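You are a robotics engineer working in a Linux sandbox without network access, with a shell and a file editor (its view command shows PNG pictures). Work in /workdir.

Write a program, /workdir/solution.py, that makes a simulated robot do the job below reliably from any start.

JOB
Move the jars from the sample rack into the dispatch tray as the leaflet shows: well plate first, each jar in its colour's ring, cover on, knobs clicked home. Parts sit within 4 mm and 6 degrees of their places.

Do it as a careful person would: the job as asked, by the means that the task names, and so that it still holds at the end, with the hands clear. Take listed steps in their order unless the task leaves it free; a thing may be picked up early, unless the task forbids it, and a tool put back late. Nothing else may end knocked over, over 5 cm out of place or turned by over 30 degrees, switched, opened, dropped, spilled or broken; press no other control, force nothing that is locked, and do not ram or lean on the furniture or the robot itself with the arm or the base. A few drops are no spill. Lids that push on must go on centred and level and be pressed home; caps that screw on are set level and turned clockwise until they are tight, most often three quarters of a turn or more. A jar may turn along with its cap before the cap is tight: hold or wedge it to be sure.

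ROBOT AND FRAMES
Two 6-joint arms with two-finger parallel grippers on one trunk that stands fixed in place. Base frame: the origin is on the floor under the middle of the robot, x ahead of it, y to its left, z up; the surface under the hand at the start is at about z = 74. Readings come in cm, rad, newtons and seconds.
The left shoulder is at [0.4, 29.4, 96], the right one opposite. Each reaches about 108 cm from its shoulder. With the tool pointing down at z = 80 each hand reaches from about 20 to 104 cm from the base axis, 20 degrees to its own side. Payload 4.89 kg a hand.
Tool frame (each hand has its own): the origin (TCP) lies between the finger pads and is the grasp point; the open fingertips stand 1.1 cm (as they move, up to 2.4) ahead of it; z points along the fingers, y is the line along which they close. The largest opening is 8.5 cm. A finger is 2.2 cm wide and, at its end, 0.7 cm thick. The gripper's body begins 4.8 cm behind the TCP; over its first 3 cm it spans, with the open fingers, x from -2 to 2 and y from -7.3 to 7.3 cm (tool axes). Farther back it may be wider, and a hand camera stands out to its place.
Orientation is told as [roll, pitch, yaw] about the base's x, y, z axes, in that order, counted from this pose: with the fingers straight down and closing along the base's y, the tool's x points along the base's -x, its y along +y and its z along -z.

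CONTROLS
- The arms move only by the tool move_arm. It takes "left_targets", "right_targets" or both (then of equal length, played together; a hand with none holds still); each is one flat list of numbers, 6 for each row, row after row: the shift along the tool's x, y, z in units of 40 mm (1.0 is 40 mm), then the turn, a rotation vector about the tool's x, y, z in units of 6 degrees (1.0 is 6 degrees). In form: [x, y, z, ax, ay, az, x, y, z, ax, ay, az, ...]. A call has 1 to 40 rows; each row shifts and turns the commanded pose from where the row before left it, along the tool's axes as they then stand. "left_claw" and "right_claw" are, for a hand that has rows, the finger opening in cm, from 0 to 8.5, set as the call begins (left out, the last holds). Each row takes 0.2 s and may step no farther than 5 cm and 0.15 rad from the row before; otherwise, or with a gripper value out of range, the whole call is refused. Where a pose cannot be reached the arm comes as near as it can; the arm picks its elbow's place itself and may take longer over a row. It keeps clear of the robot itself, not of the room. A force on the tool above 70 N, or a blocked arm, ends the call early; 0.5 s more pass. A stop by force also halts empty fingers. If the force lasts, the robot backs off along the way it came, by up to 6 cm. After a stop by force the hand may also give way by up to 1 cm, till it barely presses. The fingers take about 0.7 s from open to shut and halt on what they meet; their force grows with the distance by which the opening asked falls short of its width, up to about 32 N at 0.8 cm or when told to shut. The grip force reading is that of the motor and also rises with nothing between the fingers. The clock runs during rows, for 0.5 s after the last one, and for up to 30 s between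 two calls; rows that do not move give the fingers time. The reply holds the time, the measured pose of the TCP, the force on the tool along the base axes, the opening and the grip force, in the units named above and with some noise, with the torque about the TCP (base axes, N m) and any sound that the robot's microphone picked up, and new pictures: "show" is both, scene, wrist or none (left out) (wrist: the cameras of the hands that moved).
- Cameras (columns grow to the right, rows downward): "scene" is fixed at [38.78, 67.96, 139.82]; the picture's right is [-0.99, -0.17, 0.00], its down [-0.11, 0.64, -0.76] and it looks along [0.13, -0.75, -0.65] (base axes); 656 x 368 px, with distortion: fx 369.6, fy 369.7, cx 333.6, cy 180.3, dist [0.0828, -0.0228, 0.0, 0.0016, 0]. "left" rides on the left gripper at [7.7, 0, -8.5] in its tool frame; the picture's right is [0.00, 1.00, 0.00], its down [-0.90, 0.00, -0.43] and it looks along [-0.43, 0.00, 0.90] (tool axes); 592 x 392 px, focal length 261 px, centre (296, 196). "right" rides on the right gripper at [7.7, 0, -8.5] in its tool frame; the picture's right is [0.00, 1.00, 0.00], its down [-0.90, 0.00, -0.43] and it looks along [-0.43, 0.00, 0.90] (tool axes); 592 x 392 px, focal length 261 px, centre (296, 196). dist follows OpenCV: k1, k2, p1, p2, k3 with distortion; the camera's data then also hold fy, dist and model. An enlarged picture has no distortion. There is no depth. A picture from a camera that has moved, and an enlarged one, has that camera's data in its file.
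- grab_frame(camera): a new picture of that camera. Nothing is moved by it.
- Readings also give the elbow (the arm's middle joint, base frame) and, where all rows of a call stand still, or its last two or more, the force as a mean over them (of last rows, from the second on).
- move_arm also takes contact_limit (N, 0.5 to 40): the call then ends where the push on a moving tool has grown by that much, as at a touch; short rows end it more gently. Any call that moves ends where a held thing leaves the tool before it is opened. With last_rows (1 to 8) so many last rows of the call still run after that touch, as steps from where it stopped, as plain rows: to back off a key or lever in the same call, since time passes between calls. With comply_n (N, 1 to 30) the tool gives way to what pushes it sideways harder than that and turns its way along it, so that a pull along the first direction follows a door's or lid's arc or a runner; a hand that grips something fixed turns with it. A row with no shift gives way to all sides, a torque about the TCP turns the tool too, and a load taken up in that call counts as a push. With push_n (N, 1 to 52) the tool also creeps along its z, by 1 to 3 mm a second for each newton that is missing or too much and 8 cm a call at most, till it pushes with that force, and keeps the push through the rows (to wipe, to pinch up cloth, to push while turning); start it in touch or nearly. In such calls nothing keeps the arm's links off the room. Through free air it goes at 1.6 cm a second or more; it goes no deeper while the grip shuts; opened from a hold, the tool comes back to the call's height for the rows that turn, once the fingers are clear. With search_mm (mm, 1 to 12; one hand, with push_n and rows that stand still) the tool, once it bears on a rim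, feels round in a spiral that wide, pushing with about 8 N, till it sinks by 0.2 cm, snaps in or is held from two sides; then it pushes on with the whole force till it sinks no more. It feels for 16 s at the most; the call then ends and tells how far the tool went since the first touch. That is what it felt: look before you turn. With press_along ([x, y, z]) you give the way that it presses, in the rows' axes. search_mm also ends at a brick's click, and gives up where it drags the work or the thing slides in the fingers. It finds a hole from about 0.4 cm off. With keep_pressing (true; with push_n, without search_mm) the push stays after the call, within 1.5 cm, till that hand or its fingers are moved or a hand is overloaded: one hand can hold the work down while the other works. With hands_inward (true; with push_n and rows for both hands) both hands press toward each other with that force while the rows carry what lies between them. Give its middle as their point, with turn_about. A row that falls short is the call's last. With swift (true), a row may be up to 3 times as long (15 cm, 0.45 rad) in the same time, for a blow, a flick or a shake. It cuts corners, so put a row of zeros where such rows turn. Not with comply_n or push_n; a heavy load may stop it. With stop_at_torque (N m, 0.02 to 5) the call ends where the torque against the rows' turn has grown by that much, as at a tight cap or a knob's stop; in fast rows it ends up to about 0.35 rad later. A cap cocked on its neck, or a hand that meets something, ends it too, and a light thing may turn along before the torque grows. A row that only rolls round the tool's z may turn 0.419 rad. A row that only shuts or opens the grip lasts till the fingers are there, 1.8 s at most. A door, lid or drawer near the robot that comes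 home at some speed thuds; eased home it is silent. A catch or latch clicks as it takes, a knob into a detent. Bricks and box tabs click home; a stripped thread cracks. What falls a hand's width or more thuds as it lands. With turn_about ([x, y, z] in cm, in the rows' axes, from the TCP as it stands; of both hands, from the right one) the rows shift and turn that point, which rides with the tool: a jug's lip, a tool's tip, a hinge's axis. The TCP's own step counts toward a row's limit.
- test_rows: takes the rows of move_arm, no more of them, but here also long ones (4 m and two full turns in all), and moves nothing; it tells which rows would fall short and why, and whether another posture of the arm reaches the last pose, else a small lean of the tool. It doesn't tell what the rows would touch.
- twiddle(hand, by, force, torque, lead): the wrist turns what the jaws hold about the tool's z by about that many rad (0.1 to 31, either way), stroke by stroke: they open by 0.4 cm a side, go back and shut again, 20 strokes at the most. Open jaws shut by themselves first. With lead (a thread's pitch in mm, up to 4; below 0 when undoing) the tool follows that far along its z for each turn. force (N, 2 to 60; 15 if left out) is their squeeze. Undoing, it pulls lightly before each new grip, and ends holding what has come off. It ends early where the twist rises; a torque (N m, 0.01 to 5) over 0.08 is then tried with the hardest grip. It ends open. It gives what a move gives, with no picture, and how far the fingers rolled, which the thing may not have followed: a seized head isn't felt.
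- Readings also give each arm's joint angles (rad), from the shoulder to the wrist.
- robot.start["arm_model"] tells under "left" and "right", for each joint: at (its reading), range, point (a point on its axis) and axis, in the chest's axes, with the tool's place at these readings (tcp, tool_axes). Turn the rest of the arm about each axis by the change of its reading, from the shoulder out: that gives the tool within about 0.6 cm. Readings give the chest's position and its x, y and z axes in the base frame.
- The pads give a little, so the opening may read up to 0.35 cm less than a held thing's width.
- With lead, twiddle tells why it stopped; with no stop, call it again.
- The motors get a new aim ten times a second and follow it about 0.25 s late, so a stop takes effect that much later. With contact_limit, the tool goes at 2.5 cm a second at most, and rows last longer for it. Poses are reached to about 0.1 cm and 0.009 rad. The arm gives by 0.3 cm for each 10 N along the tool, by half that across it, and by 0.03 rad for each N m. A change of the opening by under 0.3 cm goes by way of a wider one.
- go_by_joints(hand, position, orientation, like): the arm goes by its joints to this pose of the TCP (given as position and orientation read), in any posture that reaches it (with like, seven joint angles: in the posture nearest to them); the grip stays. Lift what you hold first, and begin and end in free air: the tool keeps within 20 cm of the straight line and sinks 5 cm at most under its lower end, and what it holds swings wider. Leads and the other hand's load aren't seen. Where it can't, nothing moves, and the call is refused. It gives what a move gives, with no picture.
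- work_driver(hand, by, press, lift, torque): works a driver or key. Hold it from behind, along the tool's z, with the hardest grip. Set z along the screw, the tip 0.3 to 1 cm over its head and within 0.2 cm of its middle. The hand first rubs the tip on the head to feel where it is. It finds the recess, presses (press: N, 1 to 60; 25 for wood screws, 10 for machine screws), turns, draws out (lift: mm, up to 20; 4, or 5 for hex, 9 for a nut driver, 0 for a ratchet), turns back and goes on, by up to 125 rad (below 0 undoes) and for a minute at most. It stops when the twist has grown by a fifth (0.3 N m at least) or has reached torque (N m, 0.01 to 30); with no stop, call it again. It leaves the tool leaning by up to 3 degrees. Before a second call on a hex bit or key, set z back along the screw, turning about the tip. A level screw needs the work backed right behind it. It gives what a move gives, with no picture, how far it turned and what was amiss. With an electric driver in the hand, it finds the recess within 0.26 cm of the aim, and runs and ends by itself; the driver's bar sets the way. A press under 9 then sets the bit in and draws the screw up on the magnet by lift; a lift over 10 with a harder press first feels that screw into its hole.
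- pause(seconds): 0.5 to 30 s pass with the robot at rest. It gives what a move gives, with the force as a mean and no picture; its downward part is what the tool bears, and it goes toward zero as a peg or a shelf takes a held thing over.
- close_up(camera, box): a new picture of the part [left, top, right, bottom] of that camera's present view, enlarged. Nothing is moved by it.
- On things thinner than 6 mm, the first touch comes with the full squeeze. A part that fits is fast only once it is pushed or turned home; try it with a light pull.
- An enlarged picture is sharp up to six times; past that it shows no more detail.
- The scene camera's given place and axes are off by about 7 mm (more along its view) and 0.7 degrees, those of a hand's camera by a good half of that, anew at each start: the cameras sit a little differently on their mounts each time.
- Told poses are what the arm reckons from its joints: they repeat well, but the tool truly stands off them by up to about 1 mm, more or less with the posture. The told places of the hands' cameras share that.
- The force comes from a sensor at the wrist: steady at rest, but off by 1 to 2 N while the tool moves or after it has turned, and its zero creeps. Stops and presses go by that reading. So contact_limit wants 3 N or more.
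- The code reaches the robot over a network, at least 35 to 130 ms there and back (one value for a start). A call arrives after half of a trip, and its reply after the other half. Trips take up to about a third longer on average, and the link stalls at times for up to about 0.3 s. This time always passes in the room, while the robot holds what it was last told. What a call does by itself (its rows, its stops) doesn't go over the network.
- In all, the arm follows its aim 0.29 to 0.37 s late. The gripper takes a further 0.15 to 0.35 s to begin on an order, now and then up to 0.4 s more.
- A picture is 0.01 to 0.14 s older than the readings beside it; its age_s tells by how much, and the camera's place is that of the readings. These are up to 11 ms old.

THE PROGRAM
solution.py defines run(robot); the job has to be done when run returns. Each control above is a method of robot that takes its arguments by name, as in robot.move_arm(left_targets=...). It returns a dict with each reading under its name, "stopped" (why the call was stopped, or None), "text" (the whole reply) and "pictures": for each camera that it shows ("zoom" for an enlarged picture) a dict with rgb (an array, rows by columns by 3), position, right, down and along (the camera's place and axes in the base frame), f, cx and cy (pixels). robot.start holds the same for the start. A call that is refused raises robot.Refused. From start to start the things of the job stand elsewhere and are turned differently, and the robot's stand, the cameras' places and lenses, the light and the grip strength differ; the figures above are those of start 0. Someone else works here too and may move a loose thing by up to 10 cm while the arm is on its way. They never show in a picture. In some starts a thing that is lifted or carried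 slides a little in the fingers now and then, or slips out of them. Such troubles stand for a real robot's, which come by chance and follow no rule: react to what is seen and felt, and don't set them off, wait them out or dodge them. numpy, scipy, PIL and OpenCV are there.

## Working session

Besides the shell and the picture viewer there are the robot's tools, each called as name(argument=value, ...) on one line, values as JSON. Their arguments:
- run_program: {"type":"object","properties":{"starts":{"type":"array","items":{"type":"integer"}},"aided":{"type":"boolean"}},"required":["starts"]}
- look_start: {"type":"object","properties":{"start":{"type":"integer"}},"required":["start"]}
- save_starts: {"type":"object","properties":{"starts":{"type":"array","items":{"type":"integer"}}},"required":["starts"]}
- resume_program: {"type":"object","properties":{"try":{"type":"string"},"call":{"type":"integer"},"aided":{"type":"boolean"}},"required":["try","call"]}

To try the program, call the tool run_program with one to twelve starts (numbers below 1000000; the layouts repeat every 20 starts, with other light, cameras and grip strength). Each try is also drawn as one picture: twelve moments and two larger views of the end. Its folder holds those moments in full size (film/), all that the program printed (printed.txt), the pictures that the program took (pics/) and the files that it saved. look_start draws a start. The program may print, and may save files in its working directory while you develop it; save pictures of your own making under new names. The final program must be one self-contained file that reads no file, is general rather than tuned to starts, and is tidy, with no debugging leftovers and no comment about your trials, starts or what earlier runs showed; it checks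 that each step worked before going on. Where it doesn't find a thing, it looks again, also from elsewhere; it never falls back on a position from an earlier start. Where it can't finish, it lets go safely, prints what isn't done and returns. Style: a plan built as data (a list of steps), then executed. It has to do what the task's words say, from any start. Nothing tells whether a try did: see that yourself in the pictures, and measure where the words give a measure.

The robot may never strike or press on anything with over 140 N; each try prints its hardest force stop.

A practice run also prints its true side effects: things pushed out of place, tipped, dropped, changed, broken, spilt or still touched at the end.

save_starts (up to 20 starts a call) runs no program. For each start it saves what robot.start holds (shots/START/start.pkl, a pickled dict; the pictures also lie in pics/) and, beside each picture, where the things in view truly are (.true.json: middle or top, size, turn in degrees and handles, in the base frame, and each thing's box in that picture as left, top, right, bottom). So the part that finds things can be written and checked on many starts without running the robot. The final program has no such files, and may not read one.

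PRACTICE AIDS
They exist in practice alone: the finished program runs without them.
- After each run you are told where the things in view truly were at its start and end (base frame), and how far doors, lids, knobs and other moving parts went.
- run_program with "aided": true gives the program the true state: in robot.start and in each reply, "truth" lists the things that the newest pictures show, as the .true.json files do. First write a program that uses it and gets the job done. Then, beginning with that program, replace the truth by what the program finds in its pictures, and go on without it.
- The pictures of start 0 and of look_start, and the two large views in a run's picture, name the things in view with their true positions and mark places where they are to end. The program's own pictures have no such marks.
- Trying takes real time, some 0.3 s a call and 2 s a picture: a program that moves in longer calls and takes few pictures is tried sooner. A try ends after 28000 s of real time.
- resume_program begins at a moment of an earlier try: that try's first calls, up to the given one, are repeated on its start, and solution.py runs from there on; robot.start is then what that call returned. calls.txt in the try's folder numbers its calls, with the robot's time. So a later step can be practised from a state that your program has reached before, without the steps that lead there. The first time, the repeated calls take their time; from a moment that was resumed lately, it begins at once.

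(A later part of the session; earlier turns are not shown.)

```bash
cd /workdir && cat src/d_hand.py src/e_table.py
```

```text
# ---------------------------------------------------------------- the hands

FINGERS_DOWN = np.diag([-1.0, 1.0, -1.0, 1.0])
CAMERA_MOUNT = frame((7.7, 0, -8.5), pitch=-0.4447) @ frame(yaw=np.pi / 2)
FULL_OPENING = 8.5
TABLE_HEIGHT = 74.0


def fingertip(opening):
    """How far the fingertips stand ahead of the TCP; they swing forward as they close."""
    return np.sqrt(5.75 ** 2 - (opening / 2 - 0.57) ** 2) - 3.3


def finger_balls(opening):
    """Balls (x, y, z, radius) that make up the fingers and their links, in the tool's frame."""
    pad, tip, spread = opening / 2, fingertip(opening), opening / FULL_OPENING
    knuckle = np.array([5.2 + spread, -6.4 - 2.3 * spread])
    joint = np.array([pad + 2.2, tip - 5.2])
    rows = [(pad + 0.38, tip - back, 0.38, (-0.76, 0, 0.76)) for back in (0.38, 1.0, 1.6)]
    rows += [(pad + 0.7, tip - back, 0.7, (-0.5, 0.5)) for back in (2.4, 3.2)]
    rows += [(pad + 1.0, tip - 4.5, 1.0, (-1, 1)), (pad / 2 + 1.0, tip / 2 - 6.1, 0.9, (-1.1, 1.1))]
    rows += [(*(joint + share * (knuckle - joint)), 1.1, (-0.7, 0.7)) for share in (0, 0.33, 0.67, 1)]
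    return np.array([(x, side * y, z, radius)
                     for y, z, radius, across in rows for x in across for side in (-1, 1)])


# Palm, wrist, camera and its bracket, each with some room to spare.
BODY_BALLS = np.array([(0, 0, -10.2, 4.1), (0, 0, -13, 4.3), (0, 0, -16, 4.6), (0, 0, -20, 4.8),
                       (0, 0, -25, 5.2), (8.4, 0, -9.9, 3.8), (5.5, 0, -12.5, 3.0)])


class Posture(NamedTuple):
    bearing: np.ndarray  # of the arm from its shoulder
    spin: np.ndarray     # of the last joint
    slack: np.ndarray    # left in the joint that is nearest its limit, roughly in cm
    balls: np.ndarray    # the wrist's and the forearm's


class Hand:
    """One arm with its gripper and camera."""

    UPPER_ARM, FOREARM, WRIST, TOOL, SIDESTEP = 42.5, 39.2, 10.0, 24.2, 13.3

    def __init__(self, robot, side):
        self.robot, self.side = robot, side
        self.sign = 1 if side == "left" else -1
        self.shoulder = np.add(robot.start["arm_model"][side]["point"][0],
                               robot.start["chest position"]) - TABLE_HEIGHT * UP
        self.rest = frame((36, 56 * self.sign, 34)) @ FINGERS_DOWN
        self.lens = Lens.of(robot.start["pictures"][side])
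        self.mount_error = np.eye(4)
        self.calibrated = False
        self.white = white_of(robot.start["pictures"][side]["rgb"].astype(np.float32))
        self.held = None  # the thing in the fingers
        self.hold = None  # its pose in the tool's frame
        self.read(robot.start)
        self.aim = self.pose

    def read(self, reply):
        roll, pitch, yaw = reply[f"{self.side}_orientation"]
        position = reply[f"{self.side}_position"] - TABLE_HEIGHT * UP
        self.pose = frame(position, yaw, pitch, roll) @ FINGERS_DOWN
        self.width = reply[f"{self.side}_gripper_width"]

    def posture(self, poses):
        """How the arm stands at each of these tool poses."""
        ahead = poses[:, :3, 2]
        wrist = poses[:, :3, 3] - self.TOOL * ahead - self.shoulder
        bearing = np.arctan2(wrist[:, 1], wrist[:, 0]) + self.sign * np.arcsin(
            self.SIDESTEP / np.maximum(length(wrist[:, :2]), self.SIDESTEP))
        outward = at_height(np.c_[np.cos(bearing), np.sin(bearing)], 0)
        sideways = np.cross(UP, outward)
        link = unit(np.cross(ahead, sideways))
        spin = np.arctan2(-(poses[:, :3, 1] * link).sum(1), -(poses[:, :3, 0] * link).sum(1))
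        knee = wrist - self.WRIST * link
        end = knee + self.sign * self.SIDESTEP * sideways
        span = length(end)
        bend = (self.UPPER_ARM ** 2 + span ** 2 - self.FOREARM ** 2) / (2 * self.UPPER_ARM * span)
        rise = (np.arcsin(end[:, 2] / span) + np.arccos(np.clip(bend, -1, 1)))[:, None]
        elbow = self.UPPER_ARM * (np.cos(rise) * outward + np.sin(rise) * UP)
        slack = np.min([80.3 - span, (end * outward).sum(1) - 16, 20 * (2.93 - np.abs(spin)),
                        20 * (0.85 - np.abs((ahead * sideways).sum(1)))], axis=0)
        centres = np.stack([knee, end, *(end + share * (elbow - end) for share in (0.2, 0.4))], 1)
        return Posture(bearing, spin, slack, at_height(centres + self.shoulder, 6.5))

    def balls(self, poses, opening, with_load=False):
        """Balls that make up the hand, its arm and, if asked, its load at each pose."""
        local = [finger_balls(opening), BODY_BALLS]
        if with_load and self.held:
            local += [at_height(placed(self.hold, solid.points()), 0)
                      for solid in self.held.shape.solids]
        local = np.concatenate(local)
        radii = np.broadcast_to(local[:, 3:], (len(poses), len(local), 1))
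        return np.concatenate([np.concatenate([placed(poses, local[:, :3]), radii], 2),
                               self.posture(poses).balls], 1)

    def line(self, start, end, stride, eased=False):
        """Poses on the straight way to end, turning the way round that the last joint allows."""
        ends = np.stack([start, end])
        posture = self.posture(ends)
        angles = Rotation.from_matrix((ends @ FINGERS_DOWN)[:, :3, :3]).as_euler("xyz")
        shift, turn = end[:3, 3] - start[:3, 3], angles[1] - angles[0]
        swing = np.diff(posture.bearing + posture.spin)[0]
        turn[2] = swing + wrapped(turn[2] - swing)
        count = int(max(length(shift), 33 * length(turn)) * (1.5 if eased else 1) / stride) + 1
        shares = np.arange(1, count + 1)[:, None] / count
        if eased:
            shares = shares ** 2 * (3 - 2 * shares)
        poses = np.tile(np.eye(4), (count, 1, 1))
        poses[:, :3, :3] = Rotation.from_euler("xyz", angles[0] + shares * turn).as_matrix()
        poses[:, :3, 3] = start[:3, 3] + shares * shift
        return poses @ FINGERS_DOWN

    def send(self, poses, **options):
        """One call of move_arm through these poses."""
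        steps = np.array([step_between(*pair) for pair in zip([self.aim, *poses], poses)])
        rows = np.c_[steps[:, :3] / 4, np.degrees(steps[:, 3:]) / 6]
        reply = self.robot.move_arm(**{f"{self.side}_targets": rows.ravel().tolist()}, **options)
        self.read(reply)
        self.aim = self.pose if reply["stopped"] or "push_n" in options else poses[-1]
        return reply

    def move(self, *goals, stride=4.7):
        """Go through free air by these poses."""
        stride = min(stride, 3.6) if self.held else stride
        poses = [pose for start, end in zip([self.aim, *goals], goals)
                 for pose in self.line(start, end, stride, eased=True)] + [goals[-1]]
        for first in range(0, len(poses), 40):
            stopped = self.send(poses[first:first + 40])["stopped"]
            self.check_hold()
            if stopped:
                raise Trouble(f"the {self.side} arm was stopped: {stopped}")
        miss = step_between(self.aim, self.pose)
        self.aim = self.aim @ motion(miss * (0.2 if length(miss[:3]) < 0.2 else 1))
        if length(miss[:3]) > 1 or length(miss[3:]) > 0.06:
            raise Trouble(f"the {self.side} arm fell short of its goal")

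    def feel_to(self, goal, force=5):
        """Go slowly toward a pose and stop at a touch; gives how far short of it that was."""
        self.send([*self.line(self.aim, goal, 0.45), goal][:40], contact_limit=force)
        self.check_hold()
        return self.pose[2, 3] - goal[2, 3]

    def press(self, force, search=None):
        """Push straight down; with search, in mm, feel round for a hole while doing so."""
        options = {"search_mm": search} if search else {}
        reply = self.send([self.aim] * 3, push_n=force, press_along=(-self.aim[2, :3]).tolist(), **options)
        self.check_hold()
        return reply

    def set_opening(self, opening):
        if abs(opening - self.width) > 0.15:
            self.send([self.aim] * 2, **{f"{self.side}_claw": float(opening)})

    def check_hold(self):
        if self.held and self.width < self.held.shape.grip.width - 0.8:
            thing, self.held = self.held, None
            thing.pose, thing.lost = self.pose @ self.hold, True
            raise Trouble(f"the {thing.name} has left the fingers")

    def sight(self, tool):
        return Sight(self.lens, tool @ CAMERA_MOUNT @ self.mount_error, tool, finger_balls(self.width))

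    def develop(self, picture, fingers, white=None):
        told = raised(camera_pose(picture), -TABLE_HEIGHT)
        return View(picture, told @ self.mount_error, told @ inverse(CAMERA_MOUNT), fingers, white)

    def look(self):
        picture = self.robot.grab_frame(camera=self.side)["pictures"][self.side]
        view = self.develop(picture, finger_balls(self.width))
        self.white = view.white
        return view

    def zoom(self, points, margin):
        """An enlarged view of these points and a margin, in cm, round them."""
        sight, size = self.sight(self.pose), self.lens.size
        where = np.clip(sight.pixels(points), 0, size)
        share = ((np.ptp(where, axis=0) + 2 * margin / sight.pixel_size(points)) / size).max()
        half = np.clip(share, 1 / 5, 1) * size / 2
        middle = np.clip((where.min(0) + where.max(0)) / 2, half, size - half)
        box = [int(round(value)) for value in (*(middle - half), *(middle + half))]
        picture = self.robot.close_up(camera=self.side, box=box)["pictures"]["zoom"]
        return self.develop(picture, sight.fingers, self.white)


# ---------------------------------------------------------------- what stands on the table

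@dataclass(eq=False)
class Thing:
    name: str
    shape: Shape
    pose: np.ndarray = None  # where it was last seen
    lost: bool = True        # it is not known to be there still
    packed: bool = False     # it is in its place in the tray, and moves with the tray

    def solids(self, pose=None):
        pose = self.pose if pose is None else pose
        return [solid._replace(pose=pose @ solid.pose) for solid in self.shape.solids]

    def landmarks(self, pose=None):
        points = self.shape.outline.points
        return placed(self.pose if pose is None else pose, points[::len(points) // 40])


class Sighting(NamedTuple):
    pose: np.ndarray
    merit: float


def freedom_of(shape, rise=0.0, tilt=0.0):
    """How far off, for fit(), a guess at a part's pose may be."""
    return [1, 1, rise, tilt, tilt, 0.1 * bool(shape.period)]


class Table:
    """The things on the table, as the cameras last showed them."""

    def __init__(self):
        self.tray = Thing("dispatch tray", TRAY)
        self.plate = Thing("well plate", PLATE)
        self.cover = Thing("cover", COVER)
        self.rack = Thing("sample rack", RACK)
        self.leaflet = Thing("leaflet", LEAFLET)
        self.jars = {colour: Thing(f"{colour} jar", jar_shape(colour)) for colour in WELLS}
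        self.knobs = [Thing("knob", KNOB), Thing("knob", KNOB)]
        self.small = [*self.jars.values(), *self.knobs]
        self.things = [self.leaflet, self.tray, self.plate, self.cover, self.rack, *self.small]
        self.cloth = np.zeros((0, 3))  # points that fill any heap of cloth
        self.footing = []  # places at which the table is known to bear things

    def solids(self, without=()):
        return [solid for thing in self.things if not thing.lost and thing not in without
                for solid in thing.solids()]

    def screens(self, hand, thing, tool):
        """The solids that can hide a thing from a hand's camera."""
        tall = [self.leaflet, *self.jars.values()]
        solids = [solid for other in tall if not other.lost and other not in (thing, hand.held)
                  for solid in other.solids()]
        if hand.held not in (None, thing, self.cover):
            solids += hand.held.solids(tool @ hand.hold)
        return solids

    def room(self, balls, without):
        """For each pose's balls, their distance from each obstacle; cloth gives a little."""
        centres, radii = balls[..., :3], balls[..., 3]
        gaps = [solid.distance(centres) for solid in self.solids(without)]
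        gaps.append(cKDTree(self.cloth).query(centres, distance_upper_bound=12)[0] + 0.7)
        return np.stack([(gap - radii).min(1) for gap in gaps], 1)

    def put(self, thing, pose):
        if thing is self.tray:
            for part in self.things:
                if part.packed:
                    part.pose = pose @ inverse(thing.pose) @ part.pose
        thing.pose, thing.lost = pose, False
        self.footing.extend(circle(3, 4, pose[:2, 3]))

    def sightings(self, view, thing, screens=()):
        """Where a picture shows things of this one's shape, and how surely."""
        shape, found = thing.shape, []
        for pose in search(view, shape, 4 if thing in self.small else 2):
            support = 0.95
            if shape.outline:
                freedom = freedom_of(shape) if thing in self.small else freedom_of(shape, 1, 0.01)
                pose, support = fit(view, shape, pose, freedom, 0.5, screens)[:2]
            points = np.concatenate([at_height(patch.points, patch.height) for patch in shape.patches])
            shown = view.shows(placed(pose, points), screens).mean()
            certainty = support * colour_match(view, shape, pose, screens)
            if certainty > shape.certainty and shown > 0.6:
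                slant = length(view.eye[:2] - pose[:2, 3]) / view.eye[2]
                found.append(Sighting(level(pose), certainty + 0.3 * shown - 0.15 * slant))
        return found

    def take_stock(self, views, things, screens=()):
        """Find these things where most of the pictures agree on; gives those that were found."""
        found = []
        for thing in things:
            hiding = [solid for other in self.things if other is not thing and not other.lost
                      and (other is self.leaflet or other.packed and thing in self.knobs)
                      for solid in other.solids()]
            sightings = [sighting for view in views
                         for sighting in self.sightings(view, thing, [*screens, *hiding])]
            for other in (*self.knobs, self.jars["red"]) if thing in self.knobs else ():
                if other is not thing and not other.lost:
                    sightings = [one for one in sightings if apart(one.pose, other.pose) > 2]
            if sightings:
                self.put(thing, max(sightings, key=lambda one: one.merit + sum(
                    0.2 for other in sightings if apart(one.pose, other.pose) < 2)).pose)
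                found.append(thing)
        return found

    def bare_spots(self, thing, near):
        """Places between the things where one could be set down, roomiest and nearest first."""
        spots = lattice((28, 72), (-30, 45), pitch=2)
        spots = spots[Delaunay(self.footing).find_simplex(spots) >= 0]
        balls = np.stack([at_height(at_height(spots, height), 0) for height in (1, 5, 10)], 1)
        room = self.room(balls, [thing]).min(1)
        order = np.argsort(0.05 * length(spots - near[:2, 3]) - np.minimum(room, 8))
        return [frame((*spots[index], 0)) for index in order if room[index] > 3]

    def carve_cloth(self, views, afresh=False):
        """Keep those points as cloth that no picture shows to be anything else."""
        points = lattice((15, 110), (-65, 65), (0.5, 14), pitch=1.1) if afresh else self.cloth
        votes = np.zeros(len(points))
        for view in views:
            cloth = cv2.morphologyEx(view.likeness("cloth"), cv2.MORPH_CLOSE, np.ones((7, 7)))
            where = np.rint(view.pixels(points)).astype(int)
            inside = ((where >= 0) & (where < view.lens.size)).all(1)
            columns, rows = np.clip(where, 0, view.lens.size - 1).T
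            seen = inside & (cv2.erode(view.unobstructed, np.ones((15, 15)))[rows, columns] > 0.5)
            kept = ~seen | (cloth[rows, columns] > 0.4)
            points, votes = points[kept], (votes + seen)[kept]
        self.cloth = points[votes >= afresh]
```

```bash
cd /workdir && cat src/f_job.py
```

```text
# ---------------------------------------------------------------- getting about and looking

SURVEY_HEIGHT = 34.0
SURVEY_PLACES = {"left": [(40, 28), (62, 30), (76, 20), (58, 2), (36, 0)],
                 "right": [(38, -16), (60, -14), (81, -15)]}
CALIBRATION_STATIONS = [(12, 26, 0), (0, 26, 0), (0, 9.5, 0), (0, 9.5, np.pi), (0, 26, np.pi)]


def crowding(room):
    """A cost that grows as obstacles come near."""
    return np.exp(-np.clip(room, -3, 20) / 0.7).sum(1)


class Worker:
    """Both hands at the table: moving among the things, and finding them."""

    def __init__(self, robot):
        self.table = Table()
        self.left, self.right = self.hands = Hand(robot, "left"), Hand(robot, "right")
        self.overviews = {}  # each hand's latest pictures of its side of the table

    def other(self, hand):
        return self.right if hand is self.left else self.left

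    def nearest(self, thing):
        """The hand that is best placed to look for a thing."""
        return min((hand for hand in self.hands if hand.calibrated), key=lambda hand: (
            length(hand.shoulder[:2] - thing.pose[:2, 3]) > 80, close(hand.aim, hand.rest, 1, 0.1)))

    def effort(self, hand, poses):
        """A cost for going to each pose and standing there; infinite if it is out of reach."""
        now, then = hand.posture(hand.aim[None]), hand.posture(poses)
        cost = (0.1 * np.abs(then.spin - now.spin) + 0.04 * np.abs(then.spin)
                + 0.3 * length(poses[:, :3, 2] - hand.aim[:3, 2]) + 0.5 * ramp(then.slack, 3, 0)
                + 1.5 * length(poses[:, :2, 2]))
        return np.where(then.slack > 0, cost, np.inf)

    def route(self, hand, goal):
        """Up, across and down to the goal, as low as clears everything on the way."""
        def room(start, end):
            poses = np.concatenate([start[None], hand.line(start, end, 1.5)])
            balls = hand.balls(poses, hand.width, with_load=True)
            gaps = np.minimum(self.table.room(balls, [hand.held]).min(1),
                              (balls[..., 2] - balls[..., 3]).min(1))
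            return np.where(hand.posture(poses).slack > -0.6, gaps, -np.inf)

        def ways_up(pose):
            inward = at_height(unit(hand.shoulder[:2] - pose[:2, 3]), 0)
            yield 0, [pose]
            for rise, back in ((3, 0), (7, 0), (12, 0), (20, 0), (30, 0), (7, 15), (14, 25)):
                way = [raised(pose, rise)] + [frame(back * inward + 6 * UP) @ raised(pose, rise)] * (back > 0)
                gaps = np.concatenate([room(*leg) for leg in zip([pose, *way], way)])
                if gaps.min() > min(gaps[0] - 0.3, 0.2) or gaps[0] < 0.2 < gaps[-1]:
                    yield rise + 2 * back, way

        best, most = None, 0.3
        for (_, out), (_, back) in sorted(product(ways_up(hand.aim), ways_up(goal)),
                                          key=lambda pair: pair[0][0] + pair[1][0]):
            gap = room(out[-1], back[-1]).min()
            if gap > most:
                best, most = [*out, *back[::-1], goal], gap
            if gap > 1.5:
                break
        if best is None:
            raise Trouble(f"the {hand.side} hand has no clear way")
        return best

    def park(self, hand):
        if not close(hand.aim, hand.rest, 1, 0.1):
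            hand.move(*self.route(hand, hand.rest))

    def travel(self, hand, goal):
        self.park(self.other(hand))
        hand.move(*self.route(hand, goal))

    def viewpoints(self, hand, thing, heights):
        """Clear poses that aim the camera at a thing, easiest first, and how much each shows."""
        landmarks = thing.landmarks()
        aims = hand.lens.rays(hand.lens.size * [(0.5, 0.36), (0.5, 0.2), (0.3, 0.28), (0.7, 0.28)])
        poses, costs = [], []
        for turn, tilt, aim, height in product(range(12), (0, -0.35, 0.3), range(4), heights):
            yaw = heading(hand.aim @ FINGERS_DOWN) + turn * np.pi / 6
            tool = frame(yaw=yaw, pitch=tilt) @ FINGERS_DOWN
            camera = tool @ CAMERA_MOUNT
            ray = camera[:3, :3] @ aims[aim]
            tool[:3, 3] = landmarks.mean(0) + ray * height / ray[2] - camera[:3, 3]
            poses.append(tool)
            costs.append(0.03 * aim + 0.01 * height)
        poses = np.array(poses)
        costs = costs + self.effort(hand, poses)
        for index in np.argsort(costs)[:np.isfinite(costs).sum()]:
            balls = hand.balls(poses[index, None], hand.width, with_load=True)
            if self.table.room(balls, [hand.held]).min() > 3 and balls[..., 2].min() > 8:
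                screens = self.table.screens(hand, thing, poses[index])
                yield poses[index], hand.sight(poses[index]).shows(landmarks, screens).mean()

    def look_at(self, hand, thing, heights=(24, 32)):
        best, most = None, 0.3
        for pose, shown in self.viewpoints(hand, thing, heights):
            if shown > most + 0.03:
                best, most = pose, shown
            if most > 0.85:
                break
        if best is None:
            raise Trouble(f"the {hand.side} hand cannot get a view of the {thing.name}")
        self.travel(hand, best)
        return hand.look()

    def overview(self, hand, turn=0.0):
        """Pictures of a hand's side of the table, from above everything on it."""
        views = []
        for place in SURVEY_PLACES[hand.side]:
            self.travel(hand, frame((*place, SURVEY_HEIGHT), turn) @ FINGERS_DOWN)
            views.append(hand.look())
        self.overviews[hand] = views
        return views

    def survey(self, hands, wanted):
        """Look over the table, from other sides too, till the wanted things are found."""
        for turn in (0.0, 1.2, -1.2):
            views = [view for hand in hands for view in self.overview(hand, turn)]
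            loose = [thing for thing in self.table.things
                     if thing in wanted or not thing.packed
                     and thing not in (self.table.leaflet, self.left.held, self.right.held)]
            found = self.table.take_stock(views, loose)
            self.table.carve_cloth(sum(self.overviews.values(), []), afresh=True)
            wanted = [thing for thing in wanted if thing not in found]
            if not wanted:
                return views
        raise Trouble("not found: " + ", ".join(thing.name for thing in wanted))

    def find(self, hand, thing):
        """Look for a thing round its last place, and failing that all over the table."""
        thing.lost = True
        if thing.pose is not None:
            thing.pose = level(thing.pose)
            view = self.look_at(hand, thing, (30,) if thing in self.table.small else (40, 32))
            if self.table.take_stock([view], [thing], self.table.screens(hand, thing, view.tool)):
                return
        helpers = [self.other(hand)] * (self.other(hand).calibrated and not hand.held)
        self.survey([hand, *helpers], [thing])

    def measure(self, hand, view, thing, freedom=None, guess=None):
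        """A thing's exact pose if the picture shows it about where expected, else None."""
        shape, screens = thing.shape, self.table.screens(hand, thing, view.tool)
        freedom = freedom_of(shape) if freedom is None else freedom
        result = best_fit(view, shape, thing.pose if guess is None else guess, freedom, screens)
        if result.support < 0.7 or result.doubt((0, 0, 0)) > 0.1:
            return None
        if colour_match(view, shape, result.pose, screens) < 0.7:
            return None
        return result.pose

    def calibration_poses(self, hand):
        """Poses over the plate: a half turn apart, both near and far, and one to the side."""
        plate, offers = self.table.plate, []
        inward = at_height(unit(hand.shoulder[:2] - plate.pose[:2, 3]), 0)
        for shift, yaw in product((0, 4, 8, 12, 16), np.radians(range(0, 360, 15))):
            pivot = plate.pose[:3, 3] + shift * inward
            poses = np.array([frame(pivot + aside * inward + height * UP, yaw + turn) @ FINGERS_DOWN
                              for aside, height, turn in CALIBRATION_STATIONS])
            posture = hand.posture(poses)
            if posture.slack.min() > 0.5 and self.table.room(hand.balls(poses, hand.width), []).min() > 2:
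                shown = min(hand.sight(pose).shows(plate.landmarks()).mean() for pose in poses)
                turning = np.abs(np.diff([*hand.posture(hand.aim[None]).spin, *posture.spin])).sum()
                offers.append((shown - 0.01 * shift - 0.02 * turning, poses))
        if not offers:
            raise Trouble(f"the {hand.side} hand cannot get views of the well plate")
        return max(offers, key=lambda offer: offer[0])[1]

    def calibrate(self, hand):
        """Learn from the plate's rings how the camera sits on its mount."""
        plate, shots = self.table.plate, []
        rings = at_height(np.array([*WELLS.values()]), PLATE_TOP)
        for pose in self.calibration_poses(hand):
            self.travel(hand, pose)
            view = hand.zoom(plate.landmarks(), 2.0)
            result = fit(view, PLATE, plate.pose, freedom_of(PLATE, 1, 0.05), 0.35)
            for guess in search(view, PLATE, base=plate.pose[2, 3]) if result.support < 0.9 else []:
                result = fit(view, PLATE, guess, freedom_of(PLATE, 1, 0.05), 0.35)
            if result.support < 0.75 or result.shown < 0.4:
                plate.lost = True
                raise Trouble("the well plate is no longer where it was")
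            centres = placed(result.pose, rings)
            shots.append((view, view.pixels(centres), view.shows(centres)))

        def misfit(unknown):
            centres = placed(plate.pose @ frame((*unknown[6:8], 0), unknown[8]), rings)
            errors = []
            for view, pixels, shown in shots:
                sight = Sight(view.lens, view.tool @ CAMERA_MOUNT @ motion(unknown), None, None)
                errors.append((sight.pixels(centres) - pixels)[shown] * sight.pixel_size(centres))
            return np.concatenate(errors).ravel()

        solution = least_squares(misfit, np.zeros(9), x_scale="jac")
        print("calibration", solution.fun.std())
        if solution.fun.std() > 0.06:
            plate.lost = True
            raise Trouble(f"the {hand.side} camera's views of the well plate disagree")
        hand.mount_error, hand.calibrated = motion(solution.x), True
        plate.pose = plate.pose @ frame((*solution.x[6:8], 0), solution.x[8])
```

```bash
cd /workdir && cat src/g_job.py src/h_plan.py; cat dev/tail.py dev/build.sh dev/lib.py dev/ed.py dev/lg.sh
```

```text
# ---------------------------------------------------------------- taking and placing

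DETOUR = 6.0  # the cost of setting a thing down and taking it anew


class Seat(NamedTuple):
    """Where a thing is to end: at an offset from the tray, or from the plate in it."""
    base: Thing
    offset: tuple
    entry: float  # the height over it at which the thing begins to go in

    @property
    def pose(self):
        return self.base.pose @ frame(self.offset)


class Handler(Worker):
    """Taking things up and putting them in their places."""

    def best_of(self, hand, poses, opening, without):
        """The roomiest and easiest of these poses to come down to, and its cost."""
        costs = self.effort(hand, poses)
        costs[hand.posture(raised(poses, 9)).slack < 0] = np.inf
        usable = np.isfinite(costs)
        if not usable.any():
            return poses[0], np.inf
        room = np.min([self.table.room(hand.balls(raised(poses[usable], rise), opening), without)
                       for rise in (0, 4)], axis=0)
        costs[usable] += np.where(room.min(1) > 0.05, 2 * crowding(room), np.inf)
        return poses[costs.argmin()], costs.min()

    def grasp_for(self, hand, thing):
        grip = thing.shape.grip
        pads = FINGERS_DOWN @ frame((0, 0, grip.depth - fingertip(grip.width)))
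        poses = []
        for tilt in grip.tilts:
            corner = grip.depth * np.cos(tilt) + 1.1 * abs(np.sin(tilt))
            point = (0, 0, max(grip.height, corner + 0.25))
            poses += [thing.pose @ frame(point, yaw, tilt) @ pads for yaw in grip.yaws]
        return self.best_of(hand, np.array(poses), grip.opening, [thing])

    def delivery_for(self, hand, thing, hold, seat):
        yaws = np.arange(0, 2 * np.pi - 0.01, thing.shape.period or np.radians(5))
        poses = np.array([seat @ frame(yaw=yaw) @ inverse(hold) for yaw in yaws])
        beneath = [self.table.tray] * (thing not in self.table.jars.values())
        return self.best_of(hand, poses, thing.shape.grip.opening, [thing, *beneath])

    def approach(self, hand, thing):
        """Go over a thing and see exactly where it is; gives the pose in which to grasp it."""
        table, grip = self.table, thing.shape.grip
        for _ in range(5):
            if thing.lost:
                self.find(hand, thing)
            planned, cost = self.grasp_for(hand, thing)
            if cost == np.inf:
                raise Trouble(f"the {hand.side} hand cannot get at the {thing.name}")
            rise = max(grip.depth + 3, 9.5 - planned[2, 3])
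            self.travel(hand, raised(planned, rise))
            view = hand.look()
            if thing in table.small:
                thing.lost = True
                nearby = [other for other in table.small if other.pose is not None
                          and not other.packed and apart(other.pose, thing.pose) < 18]
                table.take_stock([view], sorted(nearby, key=lambda other: other is not thing))
                pose = None if thing.lost else self.measure(
                    hand, hand.zoom(thing.landmarks(), 1.0), thing, freedom_of(thing.shape, 0.5))
            else:
                pose = self.measure(hand, view, thing)
            if pose is None:
                thing.lost = True
                continue
            table.put(thing, pose)
            table.carve_cloth([view])
            grasp, cost = self.grasp_for(hand, thing)
            if cost < np.inf and close(planned, grasp, 2, 0.3):
                hand.move(raised(grasp, rise), raised(grasp, grip.depth + 1), stride=2)
                return grasp
        raise Trouble(f"the {thing.name} could not be approached")

    def pick(self, hand, thing):
        grip = thing.shape.grip
        hand.set_opening(grip.opening)
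        if hand.feel_to(self.approach(hand, thing)) > 0.4:
            raise Trouble(f"the fingers met something above the {thing.name}")
        hand.set_opening(grip.width - 1.2)
        if not -0.6 < hand.width - grip.width < 0.3:
            raise Trouble(f"the fingers did not close on the {thing.name}")
        hand.held, hand.hold, thing.packed = thing, inverse(hand.pose) @ thing.pose, False
        hand.hold[1, 3] = 0
        hand.move(raised(hand.aim, 2.5), stride=1)
        self.check_grip(hand)

    def check_grip(self, hand):
        """See how the held thing sits in the fingers now."""
        thing, guess = hand.held, hand.pose @ hand.hold
        view = hand.zoom(thing.landmarks(guess), 1.0) if thing in self.table.small else hand.look()
        tilt = 0.02 if thing in self.table.knobs else 0.1
        posts = self.table.tray.solids()[1:]
        result = best_fit(view, thing.shape, guess, freedom_of(thing.shape, 1, tilt), posts)
        if result.support < 0.75:
            raise Trouble(f"the {thing.name} is not seen in the fingers")
        hand.hold = inverse(view.tool) @ result.pose

    def let_go(self, hand):
        thing = hand.held
        pose = hand.pose @ hand.hold
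        self.table.put(thing, level(pose, pose[2, 3]))
        hand.held = None
        hand.set_opening(thing.shape.grip.opening)
        hand.move(raised(hand.aim, 5), stride=1.5)

    def set_down(self, hand):
        """Put the held thing on the table: a small one on a bare spot, a large one where it was."""
        thing = hand.held
        spots = self.table.bare_spots(thing, hand.pose) if thing in self.table.small else [thing.pose]
        for spot in spots:
            goal, cost = self.delivery_for(hand, thing, hand.hold, spot)
            if cost < np.inf:
                self.travel(hand, raised(goal, 3))
                hand.feel_to(raised(goal, -0.3), 4)
                return self.let_go(hand)
        raise Trouble(f"there is no room to set the {thing.name} down")

    def fetch(self, thing, seat):
        """Take a thing in a hand that can bring it to its seat, by way of the table if need be."""
        def cost(hand):
            grasp, taking = self.grasp_for(hand, thing)
            placing = self.delivery_for(hand, thing, inverse(grasp) @ thing.pose, seat.pose)[1]
            return taking + min(placing, DETOUR) + 0.4 * close(hand.aim, hand.rest, 1, 0.1)

        hands = [hand for hand in self.hands if hand.calibrated]
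        for _ in range(3):
            if thing.lost:
                self.find(self.nearest(thing), thing)
            hand = min(hands, key=cost)
            self.pick(hand, thing)
            if self.delivery_for(hand, thing, hand.hold, seat.pose)[1] < DETOUR:
                return hand
            self.set_down(hand)
        raise Trouble(f"neither hand can bring the {thing.name} to its place")

    def locate_tray(self, hand):
        """Measure the tray's pose, and that of the plate in it, from where they show well."""
        tray, plate = self.table.tray, self.table.plate
        for _ in range(3):
            if tray.lost:
                self.find(hand, tray)
            view = self.look_at(hand, tray)
            pose = self.measure(hand, view, tray)
            if pose is not None:
                self.table.put(tray, pose)
                pose = self.measure(hand, view, plate) if plate.packed else None
                plate.pose = plate.pose if pose is None else pose
                return view
            tray.lost = True
        raise Trouble("the dispatch tray could not be measured")

    def tray_in_place(self, hand, view, part):
        """Tell whether the tray, or the plate in it, is still where it was, and refine its pose."""
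        screens = self.table.screens(hand, part, view.tool)
        result = fit(view, part.shape, part.pose, [0.05, 0.05, 0, 0, 0, 0.004], 0.3, screens)
        if result.support > 0.7:
            part.pose = result.pose
        return result.support > 0.7

    def line_up(self, hand, seat):
        """Bring the held thing over its seat; gives the tool's pose with it seated."""
        def goal():
            pose, cost = self.delivery_for(hand, thing, hand.hold, seat.pose)
            if cost == np.inf:
                raise Trouble(f"the {hand.side} hand cannot bring the {thing.name} to its place")
            return pose

        thing, rise = hand.held, POST_TOP + 2 - seat.pose[2, 3]
        aside = frame((-5 * (thing is self.table.plate), 0, 0))  # to see past the plate
        for _ in range(4):
            planned = goal()
            self.travel(hand, raised(planned, rise) @ aside)
            if not self.tray_in_place(hand, hand.look(), seat.base):
                self.locate_tray(hand)
                continue
            self.check_grip(hand)
            if close(planned, goal(), 1.5, 0.3):
                return goal()
        raise Trouble(f"the {thing.name} could not be lined up")

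    def shortfall(self, hand, seat):
        """How far the held thing is seen to be above its seat."""
        self.check_grip(hand)
        return (hand.pose @ hand.hold)[2, 3] - seat[2, 3]

    def insert(self, thing, seat):
        """Take a thing and let it down into its seat."""
        hand = self.fetch(thing, seat)
        goal = self.line_up(hand, seat)
        hand.move(raised(goal, hand.pose[2, 3] - goal[2, 3]), raised(goal, seat.entry + 0.6), stride=2)
        if hand.feel_to(raised(goal, -0.3), 6) > 0.45 or self.shortfall(hand, seat.pose) > 0.15:
            hand.press(8, search=4)
            if self.shortfall(hand, seat.pose) > 0.2:
                raise Trouble(f"the {thing.name} did not go home")
        self.let_go(hand)
        self.confirm(hand, thing, seat)

    def confirm(self, hand, thing, seat):
        """Make sure that a thing has stayed in its seat."""
        view = hand.look() if thing in self.table.small else self.locate_tray(hand)
        pose = self.measure(hand, view, thing, guess=level(thing.pose, seat.pose[2, 3]))
        if not self.tray_in_place(hand, view, seat.base):
            self.locate_tray(hand)
        if pose is None or apart(pose, seat.pose) > 0.35:
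            raise Trouble(f"the {thing.name} is not seen in its place")
        thing.pose, thing.packed = pose, True


# ---------------------------------------------------------------- the steps

class Job(Handler):
    """The steps of the packing; each raises Trouble unless it sees that it has worked."""

    def get_ready(self):
        table, hand = self.table, self.left
        for each in self.hands:
            each.move(raised(each.aim, max(SURVEY_HEIGHT - each.aim[2, 3], 0)))
        self.survey([hand], [table.leaflet, table.tray, table.plate])
        self.calibrate(hand)
        self.overviews[hand] = [hand.develop(view.picture, view.fingers) for view in self.overviews[hand]]
        table.take_stock(self.overviews[hand], [thing for thing in table.things if thing is not table.plate])

    def seat_plate(self):
        self.locate_tray(self.left)
        self.insert(self.table.plate, Seat(self.table.tray, (0, 0, TRAY_FLOOR), POST_TOP - TRAY_FLOOR))

    def find_the_rest(self):
        if not self.right.calibrated:
            self.calibrate(self.right)
        self.survey([self.right], [thing for thing in self.table.small if thing.lost])

    def seat_jar(self, colour):
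        self.insert(self.table.jars[colour], Seat(self.table.plate, (*WELLS[colour], 0), PLATE_TOP))

    def seat_cover(self):
        self.locate_tray(self.left)
        self.insert(self.table.cover, Seat(self.table.tray, (0, 0, POST_SHOULDER), POST_TOP - POST_SHOULDER))

    def press_knob(self, end):
        pin = Seat(self.table.tray, (end * POST_X, 0, POST_SHOULDER + COVER_SHEET), 1.0)
        knob = next(knob for knob in self.table.knobs if not knob.packed)
        hand = self.fetch(knob, pin)
        goal = self.line_up(hand, pin)
        hand.move(raised(goal, 1.6), stride=2)
        print("short", hand.feel_to(goal, 4), self.shortfall(hand, pin.pose))
        hand.press(25, search=3)
        print("short", self.shortfall(hand, pin.pose))
        self.let_go(hand)
        self.confirm(hand, knob, pin)

    def free_hands(self):
        for hand in self.hands:
            if hand.held:
                self.set_down(hand)

    def stand_clear(self):
        for hand in self.hands:
            self.park(hand)


# ---------------------------------------------------------------- the plan

class Step(NamedTuple):
    title: str
    action: Callable
    arguments: tuple = ()


PLAN = [
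    Step("find the tray and the well plate", Job.get_ready),
    Step("set the well plate into the tray", Job.seat_plate),
    Step("find the jars and the knobs", Job.find_the_rest),
    *[Step(f"set the {colour} jar into its ring", Job.seat_jar, (colour,)) for colour in WELLS],
    Step("put the cover on", Job.seat_cover),
    Step("click the first knob home", Job.press_knob, (-1,)),
    Step("click the second knob home", Job.press_knob, (1,)),
    Step("take the hands away", Job.stand_clear),
]
ATTEMPTS = 2


def carry_out(step, job, robot):
    """Try a step, with empty hands each time, till it works; tells whether it did."""
    for _ in range(ATTEMPTS):
        try:
            job.free_hands()
            step.action(job, *step.arguments)
            return True
        except (Trouble, robot.Refused) as trouble:
            print(f"While trying to {step.title}: {trouble}.")
    return False


def run(robot):
    job = Job(robot)
    for index, step in enumerate(PLAN):
        if not carry_out(step, job, robot):
            carry_out(PLAN[-1], job, robot)
            print("Not done: " + "; ".join(step.title for step in PLAN[index:-1]) + ".")
            return
    print("The tray is packed.")


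# ---- debugging tail (development only)
import pickle as _pk, time as _time, traceback as _tb, functools as _ft
np.set_printoptions(precision=3, suppress=True, linewidth=200)
_run = run
_LOG = open("log.txt", "w")
def _p(*a):
    _LOG.write(" ".join(str(x) for x in a) + "\n"); _LOG.flush()
_print = print
def print(*a):
    _p("PRINT", *a); _print(*[str(x)[:110] for x in a])
def _ps(T):
    if T is None: return None
    if T[2, 2] < -0.2: T = T @ FINGERS_DOWN
    return "[%.2f %.2f %.2f | r%.1f p%.1f y%.1f]" % (*T[:3, 3], *Rotation.from_matrix(T[:3, :3]).as_euler("xyz", degrees=True))
def _fmt(x):
    if isinstance(x, Hand): return x.side
    if isinstance(x, Thing): return x.name
    if isinstance(x, Fit): return "Fit(%s sup %.2f shown %.2f doubt %.3f)" % (_ps(x.pose), x.support, x.shown, x.doubt((0, 0, 0)))
    if isinstance(x, np.ndarray) and x.shape == (4, 4): return _ps(x)
    if isinstance(x, (float, np.floating)): return "%.2f" % x
    if isinstance(x, View): return "view#%s" % x.picture.get("n")
    if isinstance(x, (Shape, Solid, Job, Table, Seat)) or callable(x): return ""
    if isinstance(x, (list, tuple)): return "(" + ",".join(s for s in map(_fmt, x) if s) + ")"
    return str(x)[:80]
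_depth = [0]
def _trace(cls, name, both=False):
    if not hasattr(cls, name): return
    f = getattr(cls, name)
    def g(*a, **k):
        if both: _p("  " * _depth[0] + ">", name, _fmt(a))
        _depth[0] += 1
        try:
            r = f(*a, **k)
        except Trouble as e:
            _depth[0] -= 1; _p("  " * _depth[0] + "!", name, e); raise
        _depth[0] -= 1
        if not both or r is not None: _p("  " * _depth[0] + "<", name, "" if both else _fmt(a), "->", _fmt(r))
        if name == "calibrate": _p("   mount", step_between(np.eye(4), a[1].mount_error), _ps(a[0].table.plate.pose))
        if name == "check_grip": _p("   hold", a[1].hold[:3, 3], a[1].hold[:3, 2], "width", a[1].width)
        if name == "take_stock":
            for t in r: _p("      ", t.name, _ps(t.pose), _R.err(t))
        return r
    setattr(cls, name, g)
for _n in "survey find calibrate pick check_grip locate_tray line_up let_go fetch insert look_at set_down relay stand_up recover inspect lower press_home verify seated approach confirm shortfall".split(): _trace(Job, _n, True)
for _n in "grasp_for bare_spot".split(): _trace(Job, _n)
_trace(Table, "take_stock", True)
_fit = fit
def fit(*a, **k):
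    r = _fit(*a, **k)
    if _tb.extract_stack()[-2].name not in ("sightings", "<genexpr>"): _p("  " * _depth[0] + "  fit", _fmt(a[0]), _fmt(r), "moved", step_between(a[2], r.pose))
    return r
_best = best_fit
def best_fit(*a, **k):
    r = _best(*a, **k)
    _p("  " * _depth[0] + "  bestfit", _fmt(a[0]), _fmt(r), "moved", step_between(a[2], r.pose))
    return r
def _state(job):
    return dict(things=[(t.pose, t.lost, t.packed) for t in job.table.things], hands=[dict({k: v for k, v in vars(h).items() if k not in ("robot", "held", "lens")}, held=h.held and job.table.things.index(h.held)) for h in job.hands])
def _resume(robot, folder, call):
    rec = _pk.load(open("/workdir/runs/%s/rec.pkl" % folder, "rb"))
    robot.start = dict(robot.start, pictures=rec["start"]["pictures"], arm_model=rec["start"]["arm_model"]); robot.n = call
    job = Job(robot); st = rec["states"][call]
    for t, x in zip(job.table.things, st["things"]): t.pose, t.lost, t.packed = x
    for h, x in zip(job.hands, st["hands"]):
        vars(h).update(x); h.held = None if x["held"] is None else job.table.things[x["held"]]
    job.table.cloth = rec["cloth"]
    return job
class _Robot:
    def __init__(s, robot):
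        s.r = robot; s.start = robot.start; s.Refused = robot.Refused; s.truth = robot.start.get("truth"); s.n = 0; s.pics = []; s.job = None; s.states = {}
    def err(s, t):
        if not s.truth: return ""
        key = t.name.split()[0]
        c = [np.r_[x["centre"][:2], x["foot_top_z"][0] - 74] - t.pose[:3, 3] for x in s.truth if key in x["name"] and "foot_top_z" in x]
        return "truth-est %s" % min(c, key=length) if c else ""
    def __getattr__(s, name):
        def call(**k):
            s.states[s.n] = _state(s.job)
            r = getattr(s.r, name)(**k); s.n += 1
            side = "left" if "left_targets" in k or k.get("camera") == "left" else "right"
            if name == "move_arm":
                extra = [l for l in r["text"].split("\n") if not l.startswith(("left_", "right_", "chest", "time_s", "left joints", "right joints", "stopped in"))]
                _p("  " * _depth[0] + "  #%d t%.1f" % (s.n, r["time_s"]), side, len(k[side + "_targets"]) // 6, {a: b for a, b in k.items() if "targets" not in a and "along" not in a} or "", r[side + "_position"], r[side + "_orientation"], "F", r[side + "_force"], "w", r[side + "_gripper_width"], r[side + "_gripper_force"], "STOP " + r["stopped"].split(";")[0] if r["stopped"] else "", extra or "")
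            if r.get("truth"):
                old = s.truth; s.truth = r["truth"]
                for x in s.truth:
                    if not any(x["name"] == y["name"] and length(np.subtract(x["centre"], y["centre"])) < 0.05 and x.get("tilt") == y.get("tilt") for y in old):
                        rel = ""
                        if name == "move_arm":
                            T = frame(r[side + "_position"], *r[side + "_orientation"][::-1]) @ FINGERS_DOWN
                            rel = placed(inverse(T), x["centre"]).round(2)
                        _p("  " * _depth[0] + "      TRUE", x["name"], x["centre"], "yaw", x.get("yaw"), "tilt", x.get("tilt"), "in tool", rel)
            for p in r["pictures"].values():
                p["n"] = s.n
                h = getattr(s.job, side)
                s.pics.append(dict({a: b for a, b in p.items() if a != "rgb"}, png=cv2.imencode(".png", p["rgb"], [cv2.IMWRITE_PNG_COMPRESSION, 1])[1], side=side, kind=name, truth=s.truth, width=h.width, held=h.held and h.held.name, hold=h.hold,
                                   things=[(t.name, t.pose, t.lost, t.packed) for t in s.job.table.things], by=[f.name for f in _tb.extract_stack() if f.name != "g"][-7:-1]))
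            return r
        return call
_carry = carry_out
def carry_out(step, job, robot):
    _p("==", step.title); return _carry(step, job, robot)
_init = Job.__init__
def _init2(s, robot):
    _R.job = s; _init(s, robot)
Job.__init__ = _init2
def run(robot):
    global _R
    _R = _Robot(robot)
    try:
        _run(_R)
    except Exception:
        _p(_tb.format_exc()); _print(_tb.format_exc()[-900:])
    finally:
        _pk.dump(dict(pics=_R.pics, states={**_R.states, _R.n: _state(_R.job)}, start=_R.start, cloth=_R.job.table.cloth, cal={h.side: (h.mount_error, 74.0) for h in _R.job.hands}), open("rec.pkl", "wb"))
        _print("cpu %.0f s, %d pictures" % (_time.process_time(), len(_R.pics)))
cd /workdir; cat src/*.py > solution.py; [ "$1" = final ] || cat dev/tail.py $1 >> solution.py; python3 -m py_compile solution.py; date
import sys,glob,json,pickle,time
sys.path.insert(0,'/workdir/dev')
from mont import mont
import types
S=types.ModuleType('S');sys.modules['S']=S
exec(compile(''.join(open(f).read() for f in sorted(glob.glob('/workdir/src/*.py'))),'sol','exec'),S.__dict__)
from S import *
np.set_printoptions(precision=3,suppress=True,linewidth=160)
def mkview(pic,m=np.zeros(6),opening=8.5,white=None,table=74.):
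    told=raised(camera_pose(pic),-table)
    return View(pic,told@motion(m),told@inverse(CAMERA_MOUNT),finger_balls(opening),white)
def truth_poses(things):
    out={}
    for t in things:
        n=t['name']
        if 'yaw' not in t: continue
        T=frame((*t['centre'][:2],t['foot_top_z'][0]-74),np.radians(t['yaw']))
        k={'dispatch tray':'tray','well plate':'plate','jar cover':'cover','sample rack':'rack','leaflet':'leaflet','press knob':'knob'}.get(n,n.split()[0])
        if k=='leaflet': T=T@frame((0,-9.65,0))
        out.setdefault(k,[]).append(T)
    return out
def bgr(v): return (v.rgb*v.white).clip(0,255).astype(np.uint8)[...,::-1].copy()
def load_rec(path):
    r=pickle.load(open(path+'/rec.pkl','rb'))
    for p in r['pics']: p['rgb']=cv2.imdecode(p['png'],cv2.IMREAD_COLOR)
    return r
def draw_fit(v,shape,pose,img=None,col=(0,0,255),scale=1):
    img=bgr(v) if img is None else img
    if scale!=1 and img.shape[1]==v.lens.size[0]: img=cv2.resize(img,None,fx=scale,fy=scale,interpolation=cv2.INTER_CUBIC)
    pts=silhouette(v,shape.outline,pose)[0] if shape.outline else placed(pose,np.concatenate([at_height(p.points,p.height) for p in shape.patches]))
    for x,y in (v.pixels(pts)+0.5)*scale-0.5:
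        if 0<=x<img.shape[1]-1 and 0<=y<img.shape[0]-1: img[int(round(y)),int(round(x))]=col
    return img
class FakeRobot:
    def __init__(s,start): s.start=start
def job_at(rec,call=None):
    job=Job(FakeRobot(rec['start'])); st=rec['states'][call or max(rec['states'])]
    for t,x in zip(job.table.things,st['things']): t.pose,t.lost,t.packed=x
    for h,x in zip(job.hands,st['hands']):
        vars(h).update(x); h.held=None if x['held'] is None else job.table.things[x['held']]
    job.table.cloth=rec['cloth']; return job
def view_of(rec,n):
    p=[p for p in rec['pics'] if p['n']==n][0]
    white=None
    if p['kind']=='close_up': white=rec['states'][n]['hands'][p['side']=='right']['white']
    return mkview(p,step_between(np.eye(4),rec['cal'][p['side']][0]),p['width'],white)
def show_fit(v,shape,pose,scale=2,win=0.3):
    img=cv2.resize(bgr(v),None,fx=scale,fy=scale,interpolation=cv2.INTER_CUBIC)
    pts,ac=silhouette(v,shape.outline,pose); sh=v.shows(pts)
    tol=max(1.2*v.pixel_size(pts),0.05)
    off,st=edge_offsets(v,pts,ac,shape.outline.contrast,max(win,2.2*tol))
    for (x,y),o,s,k in zip((v.pixels(pts)+0.5)*scale-0.5,off,st,sh):
        if k: cv2.circle(img,(int(round(x)),int(round(y))),1,(0,255,0) if abs(o)<tol and s>0.12 else (0,0,255) if s>0.12 else (255,0,0),-1)
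    return img,off,st,sh
def sub(f,a,b):
    import glob
    f=glob.glob('/workdir/src/'+f+'*')[0] if '/' not in f else f
    s=open(f).read(); assert s.count(a)==1,(f,a,s.count(a)); open(f,'w').write(s.replace(a,b))
# usage: lg.sh run pattern before after [nth]
f=/workdir/runs/$1/log.txt
grep -vE "truth-est|^ +(leaflet|sample rack|cover|knob|[a-z]+ jar) \[" $f | sed -E 's/^ +/ /' > /tmp/lg.txt
n=$(grep -nE "$2" /tmp/lg.txt | sed -n "${5:-1}p" | cut -d: -f1)
s=$((n-$3)); [ $s -lt 1 ] && s=1
sed -n "${s},$((n+$4))p" /tmp/lg.txt | cut -c1-${W:-190}
```

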